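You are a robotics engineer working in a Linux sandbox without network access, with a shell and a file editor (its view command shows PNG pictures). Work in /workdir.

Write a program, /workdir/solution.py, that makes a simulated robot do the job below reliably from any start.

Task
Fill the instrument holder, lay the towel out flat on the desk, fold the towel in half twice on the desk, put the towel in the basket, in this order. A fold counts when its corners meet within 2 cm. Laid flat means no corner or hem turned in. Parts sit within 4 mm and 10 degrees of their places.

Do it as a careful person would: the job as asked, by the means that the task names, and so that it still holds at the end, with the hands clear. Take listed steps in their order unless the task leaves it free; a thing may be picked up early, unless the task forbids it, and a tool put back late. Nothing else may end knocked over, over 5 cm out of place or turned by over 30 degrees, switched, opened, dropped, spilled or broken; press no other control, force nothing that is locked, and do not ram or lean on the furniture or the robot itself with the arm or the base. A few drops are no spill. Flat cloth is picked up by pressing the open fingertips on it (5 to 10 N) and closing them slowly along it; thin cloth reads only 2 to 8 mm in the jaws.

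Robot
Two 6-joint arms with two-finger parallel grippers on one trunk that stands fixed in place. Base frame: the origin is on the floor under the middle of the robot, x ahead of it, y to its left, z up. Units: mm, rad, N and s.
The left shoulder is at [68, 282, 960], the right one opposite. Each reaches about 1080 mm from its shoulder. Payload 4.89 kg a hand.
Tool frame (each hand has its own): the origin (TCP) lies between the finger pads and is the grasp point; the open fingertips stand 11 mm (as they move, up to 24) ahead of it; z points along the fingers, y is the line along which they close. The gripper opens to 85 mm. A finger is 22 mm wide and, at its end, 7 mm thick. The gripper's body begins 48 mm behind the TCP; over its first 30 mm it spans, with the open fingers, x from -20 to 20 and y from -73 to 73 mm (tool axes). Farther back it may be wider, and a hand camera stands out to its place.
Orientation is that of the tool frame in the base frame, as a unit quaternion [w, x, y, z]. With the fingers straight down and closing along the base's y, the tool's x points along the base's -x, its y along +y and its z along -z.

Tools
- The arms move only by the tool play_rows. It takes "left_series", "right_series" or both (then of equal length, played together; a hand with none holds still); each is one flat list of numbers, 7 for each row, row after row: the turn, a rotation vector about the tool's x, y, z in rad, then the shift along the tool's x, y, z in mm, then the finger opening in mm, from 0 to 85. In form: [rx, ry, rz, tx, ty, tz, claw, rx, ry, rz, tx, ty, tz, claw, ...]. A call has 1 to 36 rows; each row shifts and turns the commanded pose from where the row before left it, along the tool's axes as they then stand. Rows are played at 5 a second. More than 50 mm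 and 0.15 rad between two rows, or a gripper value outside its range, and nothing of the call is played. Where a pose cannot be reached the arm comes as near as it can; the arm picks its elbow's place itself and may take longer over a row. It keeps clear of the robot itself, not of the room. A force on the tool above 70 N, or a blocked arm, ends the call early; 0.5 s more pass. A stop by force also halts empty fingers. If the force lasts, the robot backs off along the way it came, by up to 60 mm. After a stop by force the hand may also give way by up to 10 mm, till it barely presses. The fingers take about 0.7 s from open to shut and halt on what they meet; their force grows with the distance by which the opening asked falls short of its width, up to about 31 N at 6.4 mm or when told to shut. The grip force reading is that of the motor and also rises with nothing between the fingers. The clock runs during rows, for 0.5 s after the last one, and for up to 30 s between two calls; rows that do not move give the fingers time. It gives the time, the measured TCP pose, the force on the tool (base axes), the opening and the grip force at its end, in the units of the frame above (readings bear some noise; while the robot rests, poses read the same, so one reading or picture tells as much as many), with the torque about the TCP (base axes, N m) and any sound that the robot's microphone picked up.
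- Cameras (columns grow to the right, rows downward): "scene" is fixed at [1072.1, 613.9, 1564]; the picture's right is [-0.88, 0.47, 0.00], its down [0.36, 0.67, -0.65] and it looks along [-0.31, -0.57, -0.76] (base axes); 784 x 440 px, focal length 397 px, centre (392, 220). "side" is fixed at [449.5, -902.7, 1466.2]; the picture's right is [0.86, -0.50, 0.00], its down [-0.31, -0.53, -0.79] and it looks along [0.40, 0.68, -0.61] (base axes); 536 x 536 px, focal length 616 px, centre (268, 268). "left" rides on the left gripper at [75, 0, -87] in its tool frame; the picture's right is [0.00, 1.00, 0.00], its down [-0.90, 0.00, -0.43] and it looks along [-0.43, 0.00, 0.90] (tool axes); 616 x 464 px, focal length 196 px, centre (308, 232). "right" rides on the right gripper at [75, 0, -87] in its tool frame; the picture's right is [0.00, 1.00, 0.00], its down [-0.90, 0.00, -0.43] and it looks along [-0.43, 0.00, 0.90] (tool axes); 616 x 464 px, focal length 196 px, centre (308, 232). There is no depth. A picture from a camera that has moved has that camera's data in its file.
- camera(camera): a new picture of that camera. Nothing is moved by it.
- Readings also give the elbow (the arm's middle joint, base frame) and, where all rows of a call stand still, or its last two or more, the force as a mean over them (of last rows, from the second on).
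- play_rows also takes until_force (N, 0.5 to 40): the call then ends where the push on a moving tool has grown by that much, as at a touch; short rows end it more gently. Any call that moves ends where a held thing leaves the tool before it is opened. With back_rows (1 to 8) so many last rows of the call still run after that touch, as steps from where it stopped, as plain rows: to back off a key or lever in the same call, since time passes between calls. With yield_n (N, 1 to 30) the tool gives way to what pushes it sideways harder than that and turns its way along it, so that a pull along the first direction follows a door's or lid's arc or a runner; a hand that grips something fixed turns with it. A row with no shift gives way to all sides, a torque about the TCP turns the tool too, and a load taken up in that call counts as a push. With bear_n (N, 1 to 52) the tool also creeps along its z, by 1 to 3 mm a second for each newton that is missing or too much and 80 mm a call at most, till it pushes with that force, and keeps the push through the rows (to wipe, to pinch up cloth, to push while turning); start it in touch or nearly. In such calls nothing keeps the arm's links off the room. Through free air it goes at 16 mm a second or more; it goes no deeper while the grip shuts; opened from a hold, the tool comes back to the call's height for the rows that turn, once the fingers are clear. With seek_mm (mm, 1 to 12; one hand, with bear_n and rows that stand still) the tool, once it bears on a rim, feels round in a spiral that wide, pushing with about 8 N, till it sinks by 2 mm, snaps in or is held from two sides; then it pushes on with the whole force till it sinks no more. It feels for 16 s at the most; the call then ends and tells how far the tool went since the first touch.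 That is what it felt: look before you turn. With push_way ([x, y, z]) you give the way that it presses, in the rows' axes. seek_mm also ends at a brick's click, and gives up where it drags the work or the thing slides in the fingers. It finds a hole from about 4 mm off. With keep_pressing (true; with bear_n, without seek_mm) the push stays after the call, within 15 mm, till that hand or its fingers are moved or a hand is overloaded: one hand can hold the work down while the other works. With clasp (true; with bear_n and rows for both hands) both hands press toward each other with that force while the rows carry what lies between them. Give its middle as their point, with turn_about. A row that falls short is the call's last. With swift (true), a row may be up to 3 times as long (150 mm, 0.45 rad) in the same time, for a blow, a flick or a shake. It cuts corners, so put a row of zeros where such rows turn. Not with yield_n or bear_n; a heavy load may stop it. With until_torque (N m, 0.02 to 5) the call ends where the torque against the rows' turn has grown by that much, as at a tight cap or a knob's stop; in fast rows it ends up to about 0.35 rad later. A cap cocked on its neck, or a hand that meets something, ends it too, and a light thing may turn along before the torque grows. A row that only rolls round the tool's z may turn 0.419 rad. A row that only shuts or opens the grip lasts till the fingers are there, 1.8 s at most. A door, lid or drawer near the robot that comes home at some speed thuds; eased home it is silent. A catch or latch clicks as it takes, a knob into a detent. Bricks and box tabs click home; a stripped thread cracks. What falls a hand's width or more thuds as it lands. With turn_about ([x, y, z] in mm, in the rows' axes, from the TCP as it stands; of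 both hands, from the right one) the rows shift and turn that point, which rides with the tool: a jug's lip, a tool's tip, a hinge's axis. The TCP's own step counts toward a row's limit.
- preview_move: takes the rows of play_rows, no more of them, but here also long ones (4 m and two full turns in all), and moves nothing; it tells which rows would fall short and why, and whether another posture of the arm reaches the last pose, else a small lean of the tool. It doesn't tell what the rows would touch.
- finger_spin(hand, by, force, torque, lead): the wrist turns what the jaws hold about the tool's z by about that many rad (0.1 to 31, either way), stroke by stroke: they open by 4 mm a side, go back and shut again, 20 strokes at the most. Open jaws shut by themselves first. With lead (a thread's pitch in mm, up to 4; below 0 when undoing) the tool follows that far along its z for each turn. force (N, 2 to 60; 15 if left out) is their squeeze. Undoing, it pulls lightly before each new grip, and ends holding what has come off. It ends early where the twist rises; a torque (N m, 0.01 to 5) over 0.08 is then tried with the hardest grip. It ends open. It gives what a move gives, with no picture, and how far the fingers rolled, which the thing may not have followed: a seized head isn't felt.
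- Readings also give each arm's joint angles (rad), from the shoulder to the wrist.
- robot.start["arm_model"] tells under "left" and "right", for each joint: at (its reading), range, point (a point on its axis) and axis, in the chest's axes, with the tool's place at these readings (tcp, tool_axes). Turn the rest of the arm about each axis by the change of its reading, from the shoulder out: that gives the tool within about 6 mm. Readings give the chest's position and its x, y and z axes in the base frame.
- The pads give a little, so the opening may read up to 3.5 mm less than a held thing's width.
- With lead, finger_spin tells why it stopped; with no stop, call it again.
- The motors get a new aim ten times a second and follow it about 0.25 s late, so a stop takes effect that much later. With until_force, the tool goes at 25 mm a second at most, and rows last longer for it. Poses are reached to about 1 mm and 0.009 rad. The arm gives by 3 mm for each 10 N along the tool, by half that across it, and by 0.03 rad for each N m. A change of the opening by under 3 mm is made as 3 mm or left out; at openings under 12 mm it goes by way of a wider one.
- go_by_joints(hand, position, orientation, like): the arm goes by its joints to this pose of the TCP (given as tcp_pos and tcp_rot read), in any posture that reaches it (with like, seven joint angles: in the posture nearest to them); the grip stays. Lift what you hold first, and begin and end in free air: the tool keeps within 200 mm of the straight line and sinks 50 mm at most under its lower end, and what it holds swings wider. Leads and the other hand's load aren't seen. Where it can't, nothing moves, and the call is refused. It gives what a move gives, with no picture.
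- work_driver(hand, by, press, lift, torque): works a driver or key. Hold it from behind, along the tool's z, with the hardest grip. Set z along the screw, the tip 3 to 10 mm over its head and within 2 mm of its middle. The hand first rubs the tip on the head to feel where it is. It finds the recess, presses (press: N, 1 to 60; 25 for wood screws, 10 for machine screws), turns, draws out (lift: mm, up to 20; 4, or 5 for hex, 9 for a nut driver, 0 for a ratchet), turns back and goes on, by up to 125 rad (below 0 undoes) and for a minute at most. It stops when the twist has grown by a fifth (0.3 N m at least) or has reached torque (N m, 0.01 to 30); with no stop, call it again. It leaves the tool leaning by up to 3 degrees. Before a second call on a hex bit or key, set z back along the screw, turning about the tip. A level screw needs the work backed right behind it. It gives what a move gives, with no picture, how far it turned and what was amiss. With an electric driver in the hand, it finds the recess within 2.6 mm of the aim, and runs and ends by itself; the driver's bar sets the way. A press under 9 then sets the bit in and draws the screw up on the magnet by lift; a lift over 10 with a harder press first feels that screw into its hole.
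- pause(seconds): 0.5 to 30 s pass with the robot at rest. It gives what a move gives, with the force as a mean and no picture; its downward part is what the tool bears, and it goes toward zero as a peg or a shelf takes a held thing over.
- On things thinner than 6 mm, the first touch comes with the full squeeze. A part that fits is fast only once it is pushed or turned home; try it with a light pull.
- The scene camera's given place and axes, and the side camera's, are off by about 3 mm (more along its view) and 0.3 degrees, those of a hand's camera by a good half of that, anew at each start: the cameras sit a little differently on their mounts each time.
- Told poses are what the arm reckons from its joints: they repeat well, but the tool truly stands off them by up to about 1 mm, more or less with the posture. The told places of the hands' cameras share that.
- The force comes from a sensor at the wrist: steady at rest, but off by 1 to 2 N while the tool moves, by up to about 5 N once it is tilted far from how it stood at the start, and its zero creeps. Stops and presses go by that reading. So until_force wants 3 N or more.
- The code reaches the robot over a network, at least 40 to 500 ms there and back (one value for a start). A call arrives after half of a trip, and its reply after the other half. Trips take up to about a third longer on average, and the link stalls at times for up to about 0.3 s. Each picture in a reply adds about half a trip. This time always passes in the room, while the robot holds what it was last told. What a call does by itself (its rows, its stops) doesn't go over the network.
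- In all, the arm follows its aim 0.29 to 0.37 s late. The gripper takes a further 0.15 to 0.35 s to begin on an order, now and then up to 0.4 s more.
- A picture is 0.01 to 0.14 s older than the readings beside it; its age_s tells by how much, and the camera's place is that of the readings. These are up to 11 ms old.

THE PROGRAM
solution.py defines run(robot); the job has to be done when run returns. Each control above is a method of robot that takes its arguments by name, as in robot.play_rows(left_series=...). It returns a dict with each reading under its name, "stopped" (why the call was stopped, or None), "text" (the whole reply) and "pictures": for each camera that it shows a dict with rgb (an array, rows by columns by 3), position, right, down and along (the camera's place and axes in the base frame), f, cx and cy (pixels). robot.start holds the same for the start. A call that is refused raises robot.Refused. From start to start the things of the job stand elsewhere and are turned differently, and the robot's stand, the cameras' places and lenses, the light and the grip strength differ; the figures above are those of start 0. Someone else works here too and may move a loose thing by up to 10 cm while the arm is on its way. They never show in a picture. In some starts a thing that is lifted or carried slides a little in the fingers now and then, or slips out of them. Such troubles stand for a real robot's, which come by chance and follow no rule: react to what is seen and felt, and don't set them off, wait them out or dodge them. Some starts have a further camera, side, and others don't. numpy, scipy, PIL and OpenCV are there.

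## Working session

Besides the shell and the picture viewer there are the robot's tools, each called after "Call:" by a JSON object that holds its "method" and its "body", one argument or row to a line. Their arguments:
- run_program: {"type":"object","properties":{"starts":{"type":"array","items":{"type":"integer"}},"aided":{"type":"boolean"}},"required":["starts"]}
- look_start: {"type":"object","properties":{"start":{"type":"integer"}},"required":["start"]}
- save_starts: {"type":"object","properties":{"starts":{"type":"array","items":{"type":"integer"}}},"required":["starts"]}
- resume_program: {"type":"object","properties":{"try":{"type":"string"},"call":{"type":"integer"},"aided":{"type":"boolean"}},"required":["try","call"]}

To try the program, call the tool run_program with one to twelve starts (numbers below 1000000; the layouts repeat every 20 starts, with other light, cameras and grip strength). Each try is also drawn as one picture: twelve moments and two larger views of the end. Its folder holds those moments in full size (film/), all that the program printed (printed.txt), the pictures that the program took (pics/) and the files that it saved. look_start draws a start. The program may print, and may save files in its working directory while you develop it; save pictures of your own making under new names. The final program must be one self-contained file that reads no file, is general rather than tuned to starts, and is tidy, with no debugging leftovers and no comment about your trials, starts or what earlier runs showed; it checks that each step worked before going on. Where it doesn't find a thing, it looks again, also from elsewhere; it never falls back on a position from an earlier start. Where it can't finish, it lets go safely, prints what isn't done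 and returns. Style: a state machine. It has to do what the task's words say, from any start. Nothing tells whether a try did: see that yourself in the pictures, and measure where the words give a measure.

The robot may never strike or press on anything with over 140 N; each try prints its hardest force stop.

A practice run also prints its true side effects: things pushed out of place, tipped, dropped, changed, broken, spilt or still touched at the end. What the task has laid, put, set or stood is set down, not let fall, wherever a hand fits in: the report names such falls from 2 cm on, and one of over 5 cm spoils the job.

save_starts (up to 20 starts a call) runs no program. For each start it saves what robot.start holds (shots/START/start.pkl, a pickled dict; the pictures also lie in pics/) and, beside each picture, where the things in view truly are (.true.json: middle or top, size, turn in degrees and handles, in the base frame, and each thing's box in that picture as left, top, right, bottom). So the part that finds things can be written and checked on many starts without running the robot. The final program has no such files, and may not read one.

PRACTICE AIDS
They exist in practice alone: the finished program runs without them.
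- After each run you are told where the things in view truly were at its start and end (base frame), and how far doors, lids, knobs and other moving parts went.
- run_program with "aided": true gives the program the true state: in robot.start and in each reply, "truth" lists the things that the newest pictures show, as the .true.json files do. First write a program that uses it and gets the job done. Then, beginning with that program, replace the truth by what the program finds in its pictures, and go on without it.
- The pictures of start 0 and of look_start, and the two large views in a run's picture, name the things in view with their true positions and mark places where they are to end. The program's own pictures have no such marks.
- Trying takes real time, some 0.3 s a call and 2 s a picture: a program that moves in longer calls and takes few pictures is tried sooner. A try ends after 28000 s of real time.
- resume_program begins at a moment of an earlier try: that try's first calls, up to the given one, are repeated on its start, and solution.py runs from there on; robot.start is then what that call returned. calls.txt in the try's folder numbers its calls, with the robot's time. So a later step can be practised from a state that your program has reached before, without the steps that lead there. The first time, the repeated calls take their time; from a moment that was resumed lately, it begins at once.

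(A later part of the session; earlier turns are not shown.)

Call:
{"method": "run_program", "body": {
  "starts": [23,28,35,36,37,39,40,41,42,44,45,47],
  "aided": true
}}

```text
start 23: the program ran to its end; ended at 723 s after 343 calls; force stops 0; side effects: none; picture: runs/020_start23/film.png
truly, at the start (base frame, mm): instrument holder middle [925.0, 287.0, 751.0], turned -86.0 degrees; tone block middle [659.0, 267.0, 758.0], turned -108.0 degrees; cowbell middle [753.0, 386.0, 755.0], turned 134.0 degrees; pitch pipe middle [862.0, 100.0, 752.0], turned 142.0 degrees; hand bell middle [643.0, -83.0, 786.0], turned 28.0 degrees; tube shaker middle [661.0, 166.0, 775.0], turned 170.0 degrees; tube shaker middle [649.0, 77.0, 775.0], turned -165.0 degrees; towel middle [803.0, -158.0, 762.0], its own corners [[861.0, -176.0, 743.0], [916.0, -77.0, 749.0], [807.0, -72.0, 748.0], [652.0, -269.0, 755.0]], 23% lying open; desk top [940.0, -100.0, 740.0], turned -90.0 degrees; basket top [790.0, -470.0, 744.0], turned -90.0 degrees; basket middle [790.0, -470.0, 760.0], turned -90.0 degrees
truly, at the end (base frame, mm): instrument holder middle [925.0, 287.0, 751.0], turned -86.0 degrees; tone block middle [984.0, 332.0, 764.0], turned -86.0 degrees; cowbell middle [862.0, 337.0, 761.0], turned -86.0 degrees; pitch pipe middle [870.0, 228.0, 758.0], turned 144.0 degrees; hand bell middle [927.0, 312.0, 792.0], turned 64.0 degrees; tube shaker middle [995.0, 225.0, 781.0], turned 174.0 degrees; tube shaker middle [933.0, 221.0, 781.0], turned -161.0 degrees; towel middle [801.0, -487.0, 759.0], its own corners [[831.0, -624.0, 743.0], [647.0, -432.0, 750.0], [699.0, -409.0, 752.0], [703.0, -402.0, 757.0]], 34% lying open; desk top [940.0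, -100.0, 740.0], turned -90.0 degrees; basket top [790.0, -470.0, 744.0], turned -90.0 degrees; basket middle [790.0, -470.0, 760.0], turned -90.0 degrees

start 28: the program ran to its end; ended at 738 s after 302 calls; force stops 0; side effects: trap towel is still touched; picture: runs/020_start28/film.png
truly, at the start (base frame, mm): instrument holder middle [918.0, 191.0, 751.0], turned 110.0 degrees; tone block middle [645.0, 302.0, 758.0], turned 86.0 degrees; cowbell middle [817.0, 432.0, 755.0], turned -76.0 degrees; pitch pipe middle [711.0, 159.0, 752.0], turned 148.0 degrees; hand bell middle [695.0, -45.0, 786.0], turned -36.0 degrees; tube shaker middle [727.0, 285.0, 775.0], turned 65.0 degrees; tube shaker middle [721.0, 60.0, 775.0], turned -136.0 degrees; towel middle [833.0, -147.0, 764.0], its own corners [[897.0, -139.0, 743.0], [902.0, -29.0, 748.0], [796.0, -63.0, 743.0], [720.0, -301.0, 748.0]], 24% lying open; desk top [940.0, -100.0, 740.0], turned -90.0 degrees; basket top [790.0, -470.0, 744.0], turned -90.0 degrees; basket middle [790.0, -470.0, 760.0], turned -90.0 degrees
truly, at the end (base frame, mm): instrument holder middle [918.0, 191.0, 751.0], turned 110.0 degrees; tone block middle [874.0, 133.0, 764.0], turned 110.0 degrees; cowbell middle [992.0, 160.0, 761.0], turned 110.0 degrees; pitch pipe middle [953.0, 264.0, 758.0], turned -177.0 degrees; hand bell middle [923.0, 167.0, 792.0], turned -16.0 degrees; tube shaker middle [834.0, 231.0, 781.0], turned 54.0 degrees; tube shaker middle [891.0, 252.0, 781.0], turned -116.0 degrees; towel middle [847.0, -76.0, 762.0], its own corners [[737.0, 2.0, 745.0], [774.0, 125.0, 784.0], [791.0, -255.0, 743.0], [948.0, -316.0, 743.0]], 36% lying open; desk top [940.0, -100.0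, 740.0], turned -90.0 degrees; basket top [790.0, -470.0, 744.0], turned -90.0 degrees; basket middle [790.0, -470.0, 760.0], turned -90.0 degrees; leaflet middle [1176.0, 151.0, 873.0], turned -90.0 degrees

start 35: the program ran to its end; ended at 391 s after 202 calls; force stops 0; side effects: none; picture: runs/020_start35/film.png
truly, at the start (base frame, mm): instrument holder middle [945.0, 222.0, 751.0], turned -88.0 degrees; tone block middle [733.0, 404.0, 758.0], turned 82.0 degrees; cowbell middle [772.0, 303.0, 755.0], turned -174.0 degrees; pitch pipe middle [782.0, 9.0, 752.0], turned 102.0 degrees; hand bell middle [742.0, 153.0, 786.0], turned -92.0 degrees; tube shaker middle [766.0, 83.0, 775.0], turned -121.0 degrees; tube shaker middle [653.0, 109.0, 775.0], turned 165.0 degrees; towel middle [777.0, -148.0, 764.0], its own corners [[834.0, -150.0, 743.0], [857.0, -42.0, 747.0], [759.0, -57.0, 747.0], [650.0, -288.0, 752.0]], 23% lying open; desk top [940.0, -100.0, 740.0], turned -90.0 degrees; basket top [790.0, -470.0, 744.0], turned -90.0 degrees; basket middle [790.0, -470.0, 760.0], turned -90.0 degrees
truly, at the end (base frame, mm): instrument holder middle [945.0, 222.0, 751.0], turned -88.0 degrees; tone block middle [1004.0, 265.0, 764.0], turned 92.0 degrees; cowbell middle [883.0, 275.0, 761.0], turned -88.0 degrees; pitch pipe middle [889.0, 164.0, 758.0], turned 121.0 degrees; hand bell middle [947.0, 247.0, 792.0], turned -74.0 degrees; tube shaker middle [1014.0, 159.0, 781.0], turned -122.0 degrees; tube shaker middle [951.0, 156.0, 781.0], turned 167.0 degrees; towel middle [777.0, -148.0, 764.0], its own corners [[834.0, -150.0, 743.0], [857.0, -42.0, 747.0], [759.0, -57.0, 747.0], [650.0, -288.0, 752.0]],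 23% lying open; desk top [940.0, -100.0, 740.0], turned -90.0 degrees; basket middle [790.0, -470.0, 760.0], turned -90.0 degrees

start 36: the program ran to its end; ended at 731 s after 330 calls; force stops 0; side effects: none; picture: runs/020_start36/film.png
truly, at the start (base frame, mm): instrument holder middle [915.0, 157.0, 751.0], turned -71.0 degrees; tone block middle [702.0, 301.0, 758.0], turned 101.0 degrees; cowbell middle [646.0, 163.0, 755.0], turned 109.0 degrees; pitch pipe middle [693.0, -8.0, 752.0], turned -96.0 degrees; hand bell middle [740.0, 113.0, 786.0], turned -73.0 degrees; tube shaker middle [721.0, 188.0, 775.0], turned 117.0 degrees; tube shaker middle [641.0, 69.0, 775.0], turned -55.0 degrees; towel middle [822.0, -154.0, 763.0], its own corners [[882.0, -155.0, 743.0], [904.0, -48.0, 747.0], [806.0, -62.0, 747.0], [685.0, -286.0, 772.0]], 24% lying open; desk top [940.0, -100.0, 740.0], turned -90.0 degrees; basket top [790.0, -470.0, 744.0], turned -90.0 degrees; basket middle [790.0, -470.0, 760.0], turned -90.0 degrees
truly, at the end (base frame, mm): instrument holder middle [915.0, 158.0, 751.0], turned -71.0 degrees; tone block middle [961.0, 215.0, 764.0], turned -71.0 degrees; cowbell middle [842.0, 192.0, 761.0], turned -72.0 degrees; pitch pipe middle [877.0, 87.0, 758.0], turned -76.0 degrees; hand bell middle [909.0, 183.0, 792.0], turned -70.0 degrees; tube shaker middle [998.0, 117.0, 781.0], turned 120.0 degrees; tube shaker middle [939.0, 96.0, 781.0], turned -53.0 degrees; towel middle [818.0, -161.0, 743.0], its own corners [[598.0, -4.0, 746.0], [590.0, -301.0, 743.0], [1044.0, -317.0, 743.0], [1049.0, -29.0, 743.0]], 99% lying open; desk top [940.0, -100.0, 740.0], turned -90.0 degrees; basket top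 [790.0, -470.0, 744.0], turned -90.0 degrees; basket middle [790.0, -470.0, 760.0], turned -90.0 degrees

start 37: the program ran to its end; ended at 727 s after 338 calls; force stops 0; side effects: none; picture: runs/020_start37/film.png
truly, at the start (base frame, mm): instrument holder middle [934.0, 212.0, 751.0], turned -95.0 degrees; tone block middle [684.0, 358.0, 758.0], turned -89.0 degrees; cowbell middle [765.0, 310.0, 755.0], turned -82.0 degrees; pitch pipe middle [724.0, 196.0, 752.0], turned -172.0 degrees; hand bell middle [770.0, 104.0, 786.0], turned -29.0 degrees; tube shaker middle [666.0, -24.0, 775.0], turned -15.0 degrees; tube shaker middle [876.0, 468.0, 775.0], turned 59.0 degrees; towel middle [765.0, -145.0, 764.0], its own corners [[827.0, -146.0, 743.0], [850.0, -37.0, 749.0], [748.0, -56.0, 747.0], [629.0, -277.0, 746.0]], 24% lying open; desk top [940.0, -100.0, 740.0], turned -90.0 degrees; basket top [790.0, -470.0, 744.0], turned -90.0 degrees; basket middle [790.0, -470.0, 760.0], turned -90.0 degrees
truly, at the end (base frame, mm): instrument holder middle [934.0, 212.0, 751.0], turned -95.0 degrees; tone block middle [997.0, 247.0, 764.0], turned -95.0 degrees; cowbell middle [880.0, 271.0, 761.0], turned -95.0 degrees; pitch pipe middle [871.0, 162.0, 758.0], turned -160.0 degrees; hand bell middle [939.0, 238.0, 792.0], turned -19.0 degrees; tube shaker middle [932.0, 147.0, 781.0], turned 10.0 degrees; tube shaker middle [994.0, 141.0, 781.0], turned 39.0 degrees; towel middle [849.0, -122.0, 745.0], its own corners [[614.0, -248.0, 743.0], [666.0, 45.0, 746.0], [1085.0, -38.0, 750.0], [1068.0, -265.0, 747.0]], 83% lying open; desk top [940.0, -100.0, 740.0], turned -90.0 degrees; basket top [790.0, -470.0, 744.0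], turned -90.0 degrees

start 39: the program ran to its end; ended at 766 s after 333 calls; force stops 0; side effects: none; picture: runs/020_start39/film.png
truly, at the start (base frame, mm): instrument holder middle [876.0, 218.0, 751.0], turned 87.0 degrees; tone block middle [701.0, 352.0, 758.0], turned 69.0 degrees; cowbell middle [729.0, -17.0, 755.0], turned 8.0 degrees; pitch pipe middle [677.0, 213.0, 752.0], turned -144.0 degrees; hand bell middle [710.0, 64.0, 786.0], turned 49.0 degrees; tube shaker middle [886.0, 439.0, 775.0], turned 63.0 degrees; tube shaker middle [896.0, 14.0, 775.0], turned 68.0 degrees; towel middle [831.0, -137.0, 763.0], its own corners [[889.0, -140.0, 743.0], [921.0, -32.0, 755.0], [811.0, -44.0, 746.0], [702.0, -276.0, 751.0]], 24% lying open; desk top [940.0, -100.0, 740.0], turned -90.0 degrees; basket top [790.0, -470.0, 744.0], turned -90.0 degrees
truly, at the end (base frame, mm): instrument holder middle [875.0, 218.0, 751.0], turned 87.0 degrees; tone block middle [812.0, 182.0, 764.0], turned -93.0 degrees; cowbell middle [932.0, 160.0, 761.0], turned 88.0 degrees; pitch pipe middle [935.0, 271.0, 758.0], turned -135.0 degrees; hand bell middle [871.0, 194.0, 792.0], turned 61.0 degrees; tube shaker middle [875.0, 284.0, 781.0], turned 45.0 degrees; tube shaker middle [813.0, 287.0, 781.0], turned 81.0 degrees; towel middle [803.0, -122.0, 752.0], its own corners [[868.0, -12.0, 749.0], [877.0, -15.0, 758.0], [858.0, -6.0, 760.0], [871.0, -9.0, 743.0]], 26% lying open; desk top [940.0, -100.0, 740.0], turned -90.0 degrees; basket top [790.0, -470.0, 744.0], turned -90.0 degrees; basket middle [790.0, -470.0, 760.0], turned -90.0 degrees; leaflet middle [1128.0, 232.0, 873.0], turned -84.0 degrees

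start 40: the program ran to its end; ended at 751 s after 330 calls; force stops 0; side effects: none; picture: runs/020_start40/film.png
truly, at the start (base frame, mm): instrument holder middle [930.0, 225.0, 751.0], turned 172.0 degrees; tone block middle [628.0, 213.0, 758.0], turned -99.0 degrees; cowbell middle [707.0, 308.0, 755.0], turned -95.0 degrees; pitch pipe middle [725.0, 194.0, 752.0], turned 58.0 degrees; hand bell middle [730.0, 91.0, 786.0], turned 91.0 degrees; tube shaker middle [863.0, 63.0, 775.0], turned 53.0 degrees; tube shaker middle [701.0, -33.0, 775.0], turned -143.0 degrees; towel middle [820.0, -117.0, 762.0], its own corners [[878.0, -130.0, 743.0], [927.0, -27.0, 747.0], [822.0, -31.0, 746.0], [679.0, -220.0, 743.0]], 23% lying open; desk top [940.0, -100.0, 740.0], turned -90.0 degrees; basket top [790.0, -470.0, 744.0], turned -90.0 degrees
truly, at the end (base frame, mm): instrument holder middle [928.0, 211.0, 751.0], turned 175.0 degrees; tone block middle [961.0, 147.0, 764.0], turned 175.0 degrees; cowbell middle [986.0, 265.0, 768.0], turned 175.0 degrees; pitch pipe middle [877.0, 274.0, 758.0], turned 58.0 degrees; hand bell middle [952.0, 205.0, 792.0], turned -155.0 degrees; tube shaker middle [856.0, 151.0, 781.0], turned 63.0 degrees; tube shaker middle [862.0, 213.0, 781.0], turned -61.0 degrees; towel middle [778.0, -136.0, 746.0], its own corners [[888.0, -286.0, 750.0], [889.0, 5.0, 750.0], [889.0, 11.0, 743.0], [891.0, -284.0, 743.0]], 51% lying open; desk top [940.0, -100.0, 740.0], turned -90.0 degrees; basket top [790.0, -470.0, 744.0], turned -90.0 degrees; basket middle [790.0, -470.0, 760.0], turned -90.0 degrees; leaflet middle [1169.0, 200.0, 873.0], turned -90.0 degrees

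start 41: the program ran to its end; ended at 798 s after 362 calls; force stops 0; side effects: none; picture: runs/020_start41/film.png
truly, at the start (base frame, mm): instrument holder middle [903.0, 259.0, 751.0], turned -82.0 degrees; tone block middle [662.0, 372.0, 758.0], turned -89.0 degrees; cowbell middle [740.0, 400.0, 755.0], turned 86.0 degrees; pitch pipe middle [710.0, 158.0, 752.0], turned -119.0 degrees; hand bell middle [786.0, -9.0, 786.0], turned 29.0 degrees; tube shaker middle [749.0, 314.0, 775.0], turned 97.0 degrees; tube shaker middle [624.0, 52.0, 775.0], turned -138.0 degrees; towel middle [778.0, -102.0, 763.0], its own corners [[838.0, -114.0, 743.0], [882.0, -15.0, 754.0], [761.0, -6.0, 762.0], [628.0, -220.0, 751.0]], 23% lying open; desk top [940.0, -100.0, 740.0], turned -90.0 degrees; basket top [790.0, -470.0, 744.0], turned -90.0 degrees
truly, at the end (base frame, mm): instrument holder middle [903.0, 259.0, 751.0], turned -82.0 degrees; tone block middle [959.0, 308.0, 764.0], turned 98.0 degrees; cowbell middle [836.0, 305.0, 768.0], turned -82.0 degrees; pitch pipe middle [853.0, 195.0, 758.0], turned -110.0 degrees; hand bell middle [902.0, 285.0, 792.0], turned 37.0 degrees; tube shaker middle [977.0, 203.0, 781.0], turned 90.0 degrees; tube shaker middle [916.0, 194.0, 781.0], turned -128.0 degrees; towel middle [784.0, -116.0, 743.0], its own corners [[569.0, -260.0, 717.0], [583.0, 36.0, 745.0], [901.0, 21.0, 749.0], [936.0, -267.0, 752.0]], 87% lying open; desk top [940.0, -100.0, 740.0], turned -90.0 degrees; basket top [790.0, -470.0, 744.0], turned -90.0 degrees; basket middle [790.0, -470.0, 760.0], turned -90.0 degrees

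start 42: the program ran to its end; ended at 724 s after 293 calls; force stops 0; side effects: trap towel is still touched; picture: runs/020_start42/film.png
truly, at the start (base frame, mm): instrument holder middle [890.0, 189.0, 751.0], turned -85.0 degrees; tone block middle [707.0, 405.0, 758.0], turned 105.0 degrees; cowbell middle [736.0, 293.0, 755.0], turned -86.0 degrees; pitch pipe middle [707.0, 209.0, 752.0], turned -89.0 degrees; hand bell middle [672.0, 116.0, 786.0], turned -66.0 degrees; tube shaker middle [643.0, -18.0, 775.0], turned 133.0 degrees; tube shaker middle [640.0, 188.0, 775.0], turned -72.0 degrees; towel middle [822.0, -140.0, 763.0], its own corners [[884.0, -141.0, 743.0], [906.0, -32.0, 747.0], [804.0, -53.0, 747.0], [694.0, -279.0, 747.0]], 24% lying open; desk top [940.0, -100.0, 740.0], turned -90.0 degrees; basket top [790.0, -470.0, 744.0], turned -90.0 degrees; basket middle [790.0, -470.0, 760.0], turned -90.0 degrees
truly, at the end (base frame, mm): instrument holder middle [890.0, 189.0, 751.0], turned -85.0 degrees; tone block middle [948.0, 235.0, 764.0], turned 95.0 degrees; cowbell middle [825.0, 238.0, 761.0], turned -85.0 degrees; pitch pipe middle [837.0, 128.0, 758.0], turned -92.0 degrees; hand bell middle [890.0, 213.0, 792.0], turned -58.0 degrees; tube shaker middle [900.0, 123.0, 781.0], turned 153.0 degrees; tube shaker middle [961.0, 128.0, 781.0], turned -66.0 degrees; towel middle [834.0, -116.0, 755.0], its own corners [[742.0, -273.0, 743.0], [1021.0, -322.0, 752.0], [660.0, -100.0, 749.0], [757.0, 135.0, 834.0]], 52% lying open; desk top [940.0, -100.0, 740.0], turned -90.0 degrees; basket top [790.0, -470.0, 744.0], turned -90.0 degrees; basket middle [790.0, -470.0, 760.0], turned -90.0 degrees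; leaflet middle [1147.0, 267.0, 873.0], turned -92.0 degrees

start 44: the program ran to its end; ended at 759 s after 348 calls; force stops 0; side effects: none; picture: runs/020_start44/film.png
truly, at the start (base frame, mm): instrument holder middle [907.0, 286.0, 751.0], turned -176.0 degrees; tone block middle [641.0, 316.0, 758.0], turned 58.0 degrees; cowbell middle [686.0, 427.0, 755.0], turned -21.0 degrees; pitch pipe middle [668.0, 10.0, 752.0], turned -129.0 degrees; hand bell middle [743.0, 310.0, 786.0], turned 60.0 degrees; tube shaker middle [665.0, 190.0, 775.0], turned -69.0 degrees; tube shaker middle [808.0, 81.0, 775.0], turned 58.0 degrees; towel middle [830.0, -46.0, 763.0], its own corners [[890.0, -51.0, 743.0], [927.0, 52.0, 748.0], [817.0, 44.0, 748.0], [684.0, -167.0, 747.0]], 23% lying open; desk top [940.0, -50.0, 740.0], turned -90.0 degrees; basket top [790.0, -420.0, 744.0], turned -90.0 degrees; basket middle [790.0, -420.0, 760.0], turned -90.0 degrees
truly, at the end (base frame, mm): instrument holder middle [907.0, 286.0, 751.0], turned -176.0 degrees; tone block middle [951.0, 226.0, 764.0], turned 4.0 degrees; cowbell middle [958.0, 349.0, 761.0], turned -176.0 degrees; pitch pipe middle [847.0, 340.0, 758.0], turned -95.0 degrees; hand bell middle [932.0, 284.0, 792.0], turned 64.0 degrees; tube shaker middle [842.0, 277.0, 781.0], turned -101.0 degrees; tube shaker middle [846.0, 217.0, 781.0], turned 62.0 degrees; towel middle [772.0, -55.0, 750.0], its own corners [[1030.0, 20.0, 764.0], [783.0, 91.0, 745.0], [568.0, -183.0, 753.0], [580.0, 14.0, 744.0]], 48% lying open; desk top [940.0, -50.0, 740.0], turned -90.0 degrees; basket top [790.0, -420.0, 744.0], turned -90.0 degrees; basket middle [790.0, -420.0, 760.0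], turned -90.0 degrees

start 45: the program ran to its end; ended at 745 s after 336 calls; force stops 0; side effects: none; picture: runs/020_start45/film.png
truly, at the start (base frame, mm): instrument holder middle [911.0, 121.0, 751.0], turned -168.0 degrees; tone block middle [703.0, 413.0, 758.0], turned -99.0 degrees; cowbell middle [912.0, 375.0, 755.0], turned -4.0 degrees; pitch pipe middle [709.0, 20.0, 752.0], turned 80.0 degrees; hand bell middle [973.0, 298.0, 786.0], turned 164.0 degrees; tube shaker middle [662.0, 182.0, 775.0], turned 10.0 degrees; tube shaker middle [728.0, 156.0, 775.0], turned 31.0 degrees; towel middle [796.0, -204.0, 763.0], its own corners [[859.0, -196.0, 743.0], [865.0, -87.0, 748.0], [770.0, -117.0, 748.0], [682.0, -359.0, 748.0]], 24% lying open; desk top [940.0, -100.0, 740.0], turned -90.0 degrees; basket top [790.0, -470.0, 744.0], turned -90.0 degrees; basket middle [790.0, -470.0, 760.0], turned -90.0 degrees
truly, at the end (base frame, mm): instrument holder middle [910.0, 121.0, 751.0], turned -168.0 degrees; tone block middle [962.0, 69.0, 764.0], turned -168.0 degrees; cowbell middle [949.0, 190.0, 761.0], turned -168.0 degrees; pitch pipe middle [842.0, 167.0, 758.0], turned 93.0 degrees; hand bell middle [935.0, 123.0, 792.0], turned 161.0 degrees; tube shaker middle [846.0, 104.0, 781.0], turned -23.0 degrees; tube shaker middle [860.0, 42.0, 781.0], turned 28.0 degrees; towel middle [827.0, -179.0, 744.0], its own corners [[625.0, -99.0, 744.0], [586.0, -303.0, 743.0], [1044.0, -324.0, 743.0], [1064.0, -75.0, 743.0]], 83% lying open; desk top [940.0, -100.0, 740.0], turned -90.0 degrees; basket top [790.0, -470.0, 744.0], turned -90.0 degrees; basket middle [790.0, -470.0, 760.0], turned -90.0 degrees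; leaflet middle [1158.0, 196.0, 873.0], turned -89.0 degrees

start 47: the program ran to its end; ended at 735 s after 371 calls; force stops 0; side effects: none; picture: runs/020_start47/film.png
truly, at the start (base frame, mm): instrument holder middle [917.0, 153.0, 751.0], turned 101.0 degrees; tone block middle [822.0, 384.0, 758.0], turned -103.0 degrees; cowbell middle [723.0, 271.0, 755.0], turned -91.0 degrees; pitch pipe middle [732.0, 470.0, 752.0], turned 60.0 degrees; hand bell middle [647.0, 170.0, 786.0], turned 178.0 degrees; tube shaker middle [683.0, -23.0, 775.0], turned -113.0 degrees; tube shaker middle [782.0, -12.0, 775.0], turned -102.0 degrees; towel middle [818.0, -189.0, 763.0], its own corners [[870.0, -220.0, 743.0], [944.0, -137.0, 746.0], [847.0, -103.0, 746.0], [655.0, -240.0, 782.0]], 23% lying open; desk top [940.0, -100.0, 740.0], turned -90.0 degrees; basket top [790.0, -470.0, 744.0], turned -90.0 degrees
truly, at the end (base frame, mm): instrument holder middle [917.0, 154.0, 751.0], turned 101.0 degrees; tone block middle [863.0, 102.0, 765.0], turned 100.0 degrees; cowbell middle [984.0, 111.0, 761.0], turned 100.0 degrees; pitch pipe middle [962.0, 219.0, 758.0], turned 146.0 degrees; hand bell middle [935.0, 102.0, 768.0], turned 15.0 degrees; tube shaker middle [902.0, 216.0, 781.0], turned -87.0 degrees; tube shaker middle [840.0, 206.0, 781.0], turned -88.0 degrees; towel middle [818.0, -189.0, 763.0], its own corners [[870.0, -220.0, 743.0], [944.0, -137.0, 746.0], [847.0, -103.0, 746.0], [655.0, -240.0, 782.0]], 23% lying open; desk top [940.0, -100.0, 740.0], turned -90.0 degrees; basket top [790.0, -470.0, 744.0], turned -90.0 degrees; leaflet middle [1162.0, 140.0, 873.0], turned -87.0 degrees
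```

```bash
cd /workdir; ls; wc -l src/*.py
```

```text
dev
pics
runs
shots
solution.py
src
start0
v
   22 src/00_head.py
  208 src/10_geometry.py
  146 src/20_view.py
  341 src/30_rigid.py
  106 src/35_cloth.py
  106 src/40_robot.py
  112 src/45_desk.py
  194 src/50_holder.py
  167 src/60_towel.py
  245 src/65_towel_states.py
   62 src/90_main.py
 1709 total
```

```bash
cd /workdir; cat src/60_towel.py
```

```text
# --------------------------------------------------------------------- handling the towel

class TowelHands:
    """What the hands can do with cloth: look at it, pinch, hang, stretch, slide and clamp it."""
    overhang = 20.0  # of a hem that is to be clamped at the desk's edge
    inset = 22.0     # of the clamping fingers from the hem's ends

    def __init__(self, rig, desk):
        self.rig, self.desk = rig, desk
        self.bounds = self.lane = None  # y of the sides and middle of the strip between basket and holder
        self.yaw = {}  # at which each hand's corner opens towards the other hand
        self.missed = []  # where pinches found no cloth
        self.layers = 1

    def tip(self, hand, xy, height, yaw=None, lean=0.0, lean_to=0.0):
        """The pose with the shut fingertips at this place; by default the camera is on the outside."""
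        point = at(xy, self.desk.z + height)
        way = pointing(-SIDE[hand] * np.pi / 2 if yaw is None else yaw, lean, lean_to)
        return self.rig.arms[hand].leaned(pose(point, way) @ pose(-fingertip(0) * UP), 8, pivot=point)

    def bearing(self, hand, xy, height, turned=0.0, lean=0.0):
        """The like pose for a hand that holds a corner."""
        return self.tip(hand, xy, height, self.yaw[hand] + turned, lean)

    def pair(self, xy, gap, height, turned=(0.0, 0.0), lean=0.0, skew=0.0):
        """Such poses for both hands, side by side, with the middle between them at xy."""
        return {hand: self.bearing(hand, xy + side * gap / 2 * across(towards(skew)), height, own + skew, lean)
                for (hand, side), own in zip(SIDE.items(), turned)}

    def fingers(self, hand):
        return apply(self.rig.tool(hand), fingertip(0) * UP)

    def gap(self):
        return np.linalg.norm(self.fingers("left") - self.fingers("right"))

    def farthest(self, y, lean):
        """The x up to which the left fingertips reach on the desk without leaning more than this."""
        return max(x for x in range(400, 1100, 5) if self.tip("left", (x, y), 10)[2, 2] < -np.cos(lean))

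    def aside(self, hand, by=340):
        y = np.clip(self.lane + by * SIDE[hand], -500, 400)
        return self.tip(hand, (self.desk.edge + 90, y), 240)

    def outline(self, hand):
        other = self.rig.tool(OTHER[hand])
        fingers = [apply(other, piece) for piece in gripper_pieces(5) if other[2, 3] < self.desk.z + 250]
        return Cloth(self.rig.look(hand), self.desk.z + 1 + 3 * self.layers, self.desk.things() + fingers)

    def overview(self):
        """The towel's whole outline from above; looks from elsewhere if part of it is out of view."""
        middle, cloth = np.array([self.desk.edge + 140 + 85 / self.layers, self.lane]), None
        self.rig.claw["right"] = OPEN
        for height in (255, 300, 360):
            above = self.tip("right", middle + (0, 30), height)
            self.rig.travel({"left": self.aside("left"), "right": above}, self.desk.z + 150)
            try:
                cloth = self.outline("right")
            except Setback:
                continue
            if cloth.sure.mean() > 0.9:
                break
            middle = np.clip(cloth.middle, (700, -400), (850, 50))
        if cloth is None:
            raise Setback("the towel is not on the desk")
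        return cloth

    def corners_at(self, hand, xy):
        """The towel's corners as this hand sees them from close above a place."""
        self.rig.claw[hand] = OPEN
        self.rig.travel({hand: self.tip(hand, xy, 195)}, self.desk.z + 150)
        return self.outline(hand).corners()

    def pinch_poses(self, hand, corners):
        """Poses for pinching across these corners where the open fingers have room on the desk."""
        arm, space, points = self.rig.arms[hand], Space(self.desk.things()), hand_points(54)
        for corner, flip in itertools.product(corners, (0.0, np.pi)):
            yaw = wrap(heading(corner.inward) + flip)
            misses = sum(dist(corner.place, place) < 40 for place in self.missed)
            goal = self.tip(hand, corner.place + (17 + 6 * misses) * corner.inward, 0, yaw)
            on_desk = apply(goal, [(0, -28, 20), (0, 28, 20)])[:, 0].min() > self.desk.edge - 4
            handy = arm.reaches(goal, 4) and goal[2, 2] < -0.85 and -2.7 < SIDE[hand] * yaw < 0.9
            if misses < 2 and on_desk and handy and space.room(apply(goal, points)) > 3:
                LOG("corner", hand, corner.place, corner.merit, np.degrees(heading(corner.inward)), flip)  #DBG
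                yield goal, flip - SIDE[hand] * np.pi / 2

    def pinch(self, hand, corners):
        """Press the open fingertips on the first corner that they can take, and shut them along it."""
        rig = self.rig
        goal, self.yaw[hand] = next(self.pinch_poses(hand, corners), (None, 0.0))
        if goal is None:
            raise Setback("the %s hand cannot get at the towel" % hand)
        rig.claw[hand] = 54.0
        rig.travel({hand: shifted(goal, 40 * UP)}, self.desk.z + 150)
        rig.go(hand, shifted(goal, -20 * UP), step=5, until_force=4)
        rig.jaws([hand], 0.0, rows=5, still=2, bear_n=6)
        LOG("pinched", hand, rig.width(hand), rig.where(hand))  #DBG
        self.missed = [] if rig.holds(hand) else self.missed + [goal[:3, 3]]
        if self.missed:
            raise Setback("the %s hand pinched no cloth" % hand)

    def hang(self, hand, y):
        """Free the other hand, and lift the towel until it hangs over the desk from this one."""
        rig, free, x = self.rig, OTHER[hand], self.desk.edge + 110
        if rig.holds(free):
            left, right = (max(self.fingers(one)[1], self.bounds[0] + 20) for one in SIDE)
            rig.travel(self.pair((x - 40, (left + right) / 2), max(0.8 * (left - right), 230), 25),
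                       self.desk.z + 120)
            self.release([free], 40, (0, 0, 70))
        rig.travel({free: self.aside(free, 520)}, self.desk.z + 150)
        start, middle = rig.tool(hand), self.lane + 60 * SIDE[hand]
        rig.go(hand, shifted(start, at(0.3 * ((x + 60, self.lane) - start[:2, 3]), 150)))
        rig.travel({hand: self.bearing(hand, (x + 50, middle), 330)}, 0, still=0)
        rig.go(hand, self.bearing(hand, (x, middle), 560), self.bearing(hand, (x, y), 560), step=30, still=4)

    def hoist(self, xy, gap, height, turned=(0.0, 0.0)):
        """Lift the towel with both hands until it hangs slack between them."""
        rig, hung = self.rig, self.pair(xy, min(self.gap() - 30, gap), height, turned)
        rig.move({hand: at_height(blend(rig.tool(hand), hung[hand], 0.1), self.desk.z + 220)
                  for hand in SIDE}, step=30)
        rig.travel(hung, self.desk.z + height, still=4)

    def stretch(self, most):
        """Part the hands until the cloth between them is taut; returns their gap."""
        rig, way = self.rig, np.array([0, most - self.gap(), 0]) / 2
        rig.move({hand: shifted(rig.tool(hand), side * way) for hand, side in SIDE.items()},
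                 step=3, until_force=4)
        LOG("spread", self.gap(), rig.force("left"), rig.force("right"), rig.width("left"), rig.width("right"))  #DBG
        return self.gap()

    def slide(self, spots, shift, angle):
        """Press on the towel at a left and a right spot, shift it, and turn it about their middle."""
        rig, middle = self.rig, np.mean(spots, 0)

        def stance(moved, turned, height):
            ways = [turn(UP * turned)[:2, :2] @ (spot - middle) for spot in spots]
            return {hand: self.tip(hand, middle + moved * shift + way, height,
                                   -side * np.pi / 2 + turned - angle / 2, 0.2, heading(-way))
                    for (hand, side), way in zip(SIDE.items(), ways)}

        low = 4 + 3.5 * self.layers
        rig.claw.update(left=6.0, right=6.0)
        rig.travel(stance(0, 0, 70), self.desk.z + 150, still=0)
        rig.move(stance(0, 0, low), step=20)
        rig.jaws(SIDE, 6.0, rows=3, bear_n=6)
        sunk = {hand: rig.where(hand) - goal[:3, 3] for hand, goal in stance(0, 0, low).items()}
        shares = np.linspace(0, 1, 7) if abs(angle) > 0.5 else [1]
        rig.move(*({hand: shifted(goal, sunk[hand]) for hand, goal in stance(1, share * angle, low).items()}
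                   for share in shares), step=10, still=1, bear_n=6)
        rig.move({hand: shifted(rig.tool(hand), 40 * UP) for hand in SIDE}, step=20)

    def clamp(self, places):
        """Take the hem that overhangs the desk's edge between the pads, each hand at its y."""
        rig = self.rig
        goals = {hand: self.tip(hand, (self.desk.edge - 1, y), 2.5 + 1.5 * self.layers, lean=0.8)
                 for hand, y in places.items()}
        self.yaw = {hand: -side * np.pi / 2 for hand, side in SIDE.items()}
        rig.claw.update(dict.fromkeys(places, 52.0 + 5 * self.layers))
        rig.travel({hand: shifted(goal, (-45, 0, 70)) for hand, goal in goals.items()}, 0, still=0)
        rig.move({hand: shifted(goal, (-35, 0, 0)) for hand, goal in goals.items()}, goals, step=25, still=1)
        rig.jaws(places, 0.0, rows=3, still=2)
        LOG("clamped", self.layers, [rig.width(hand) for hand in places])  #DBG
        if min(rig.width(hand) for hand in places) < 1.2 * self.layers:
            raise Setback("the hem is not in the jaws")

    def release(self, hands, opening, away):
        self.rig.jaws(hands, opening, rows=2, still=2)
        self.rig.move({hand: shifted(self.rig.tool(hand), away) for hand in hands}, step=20)
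```

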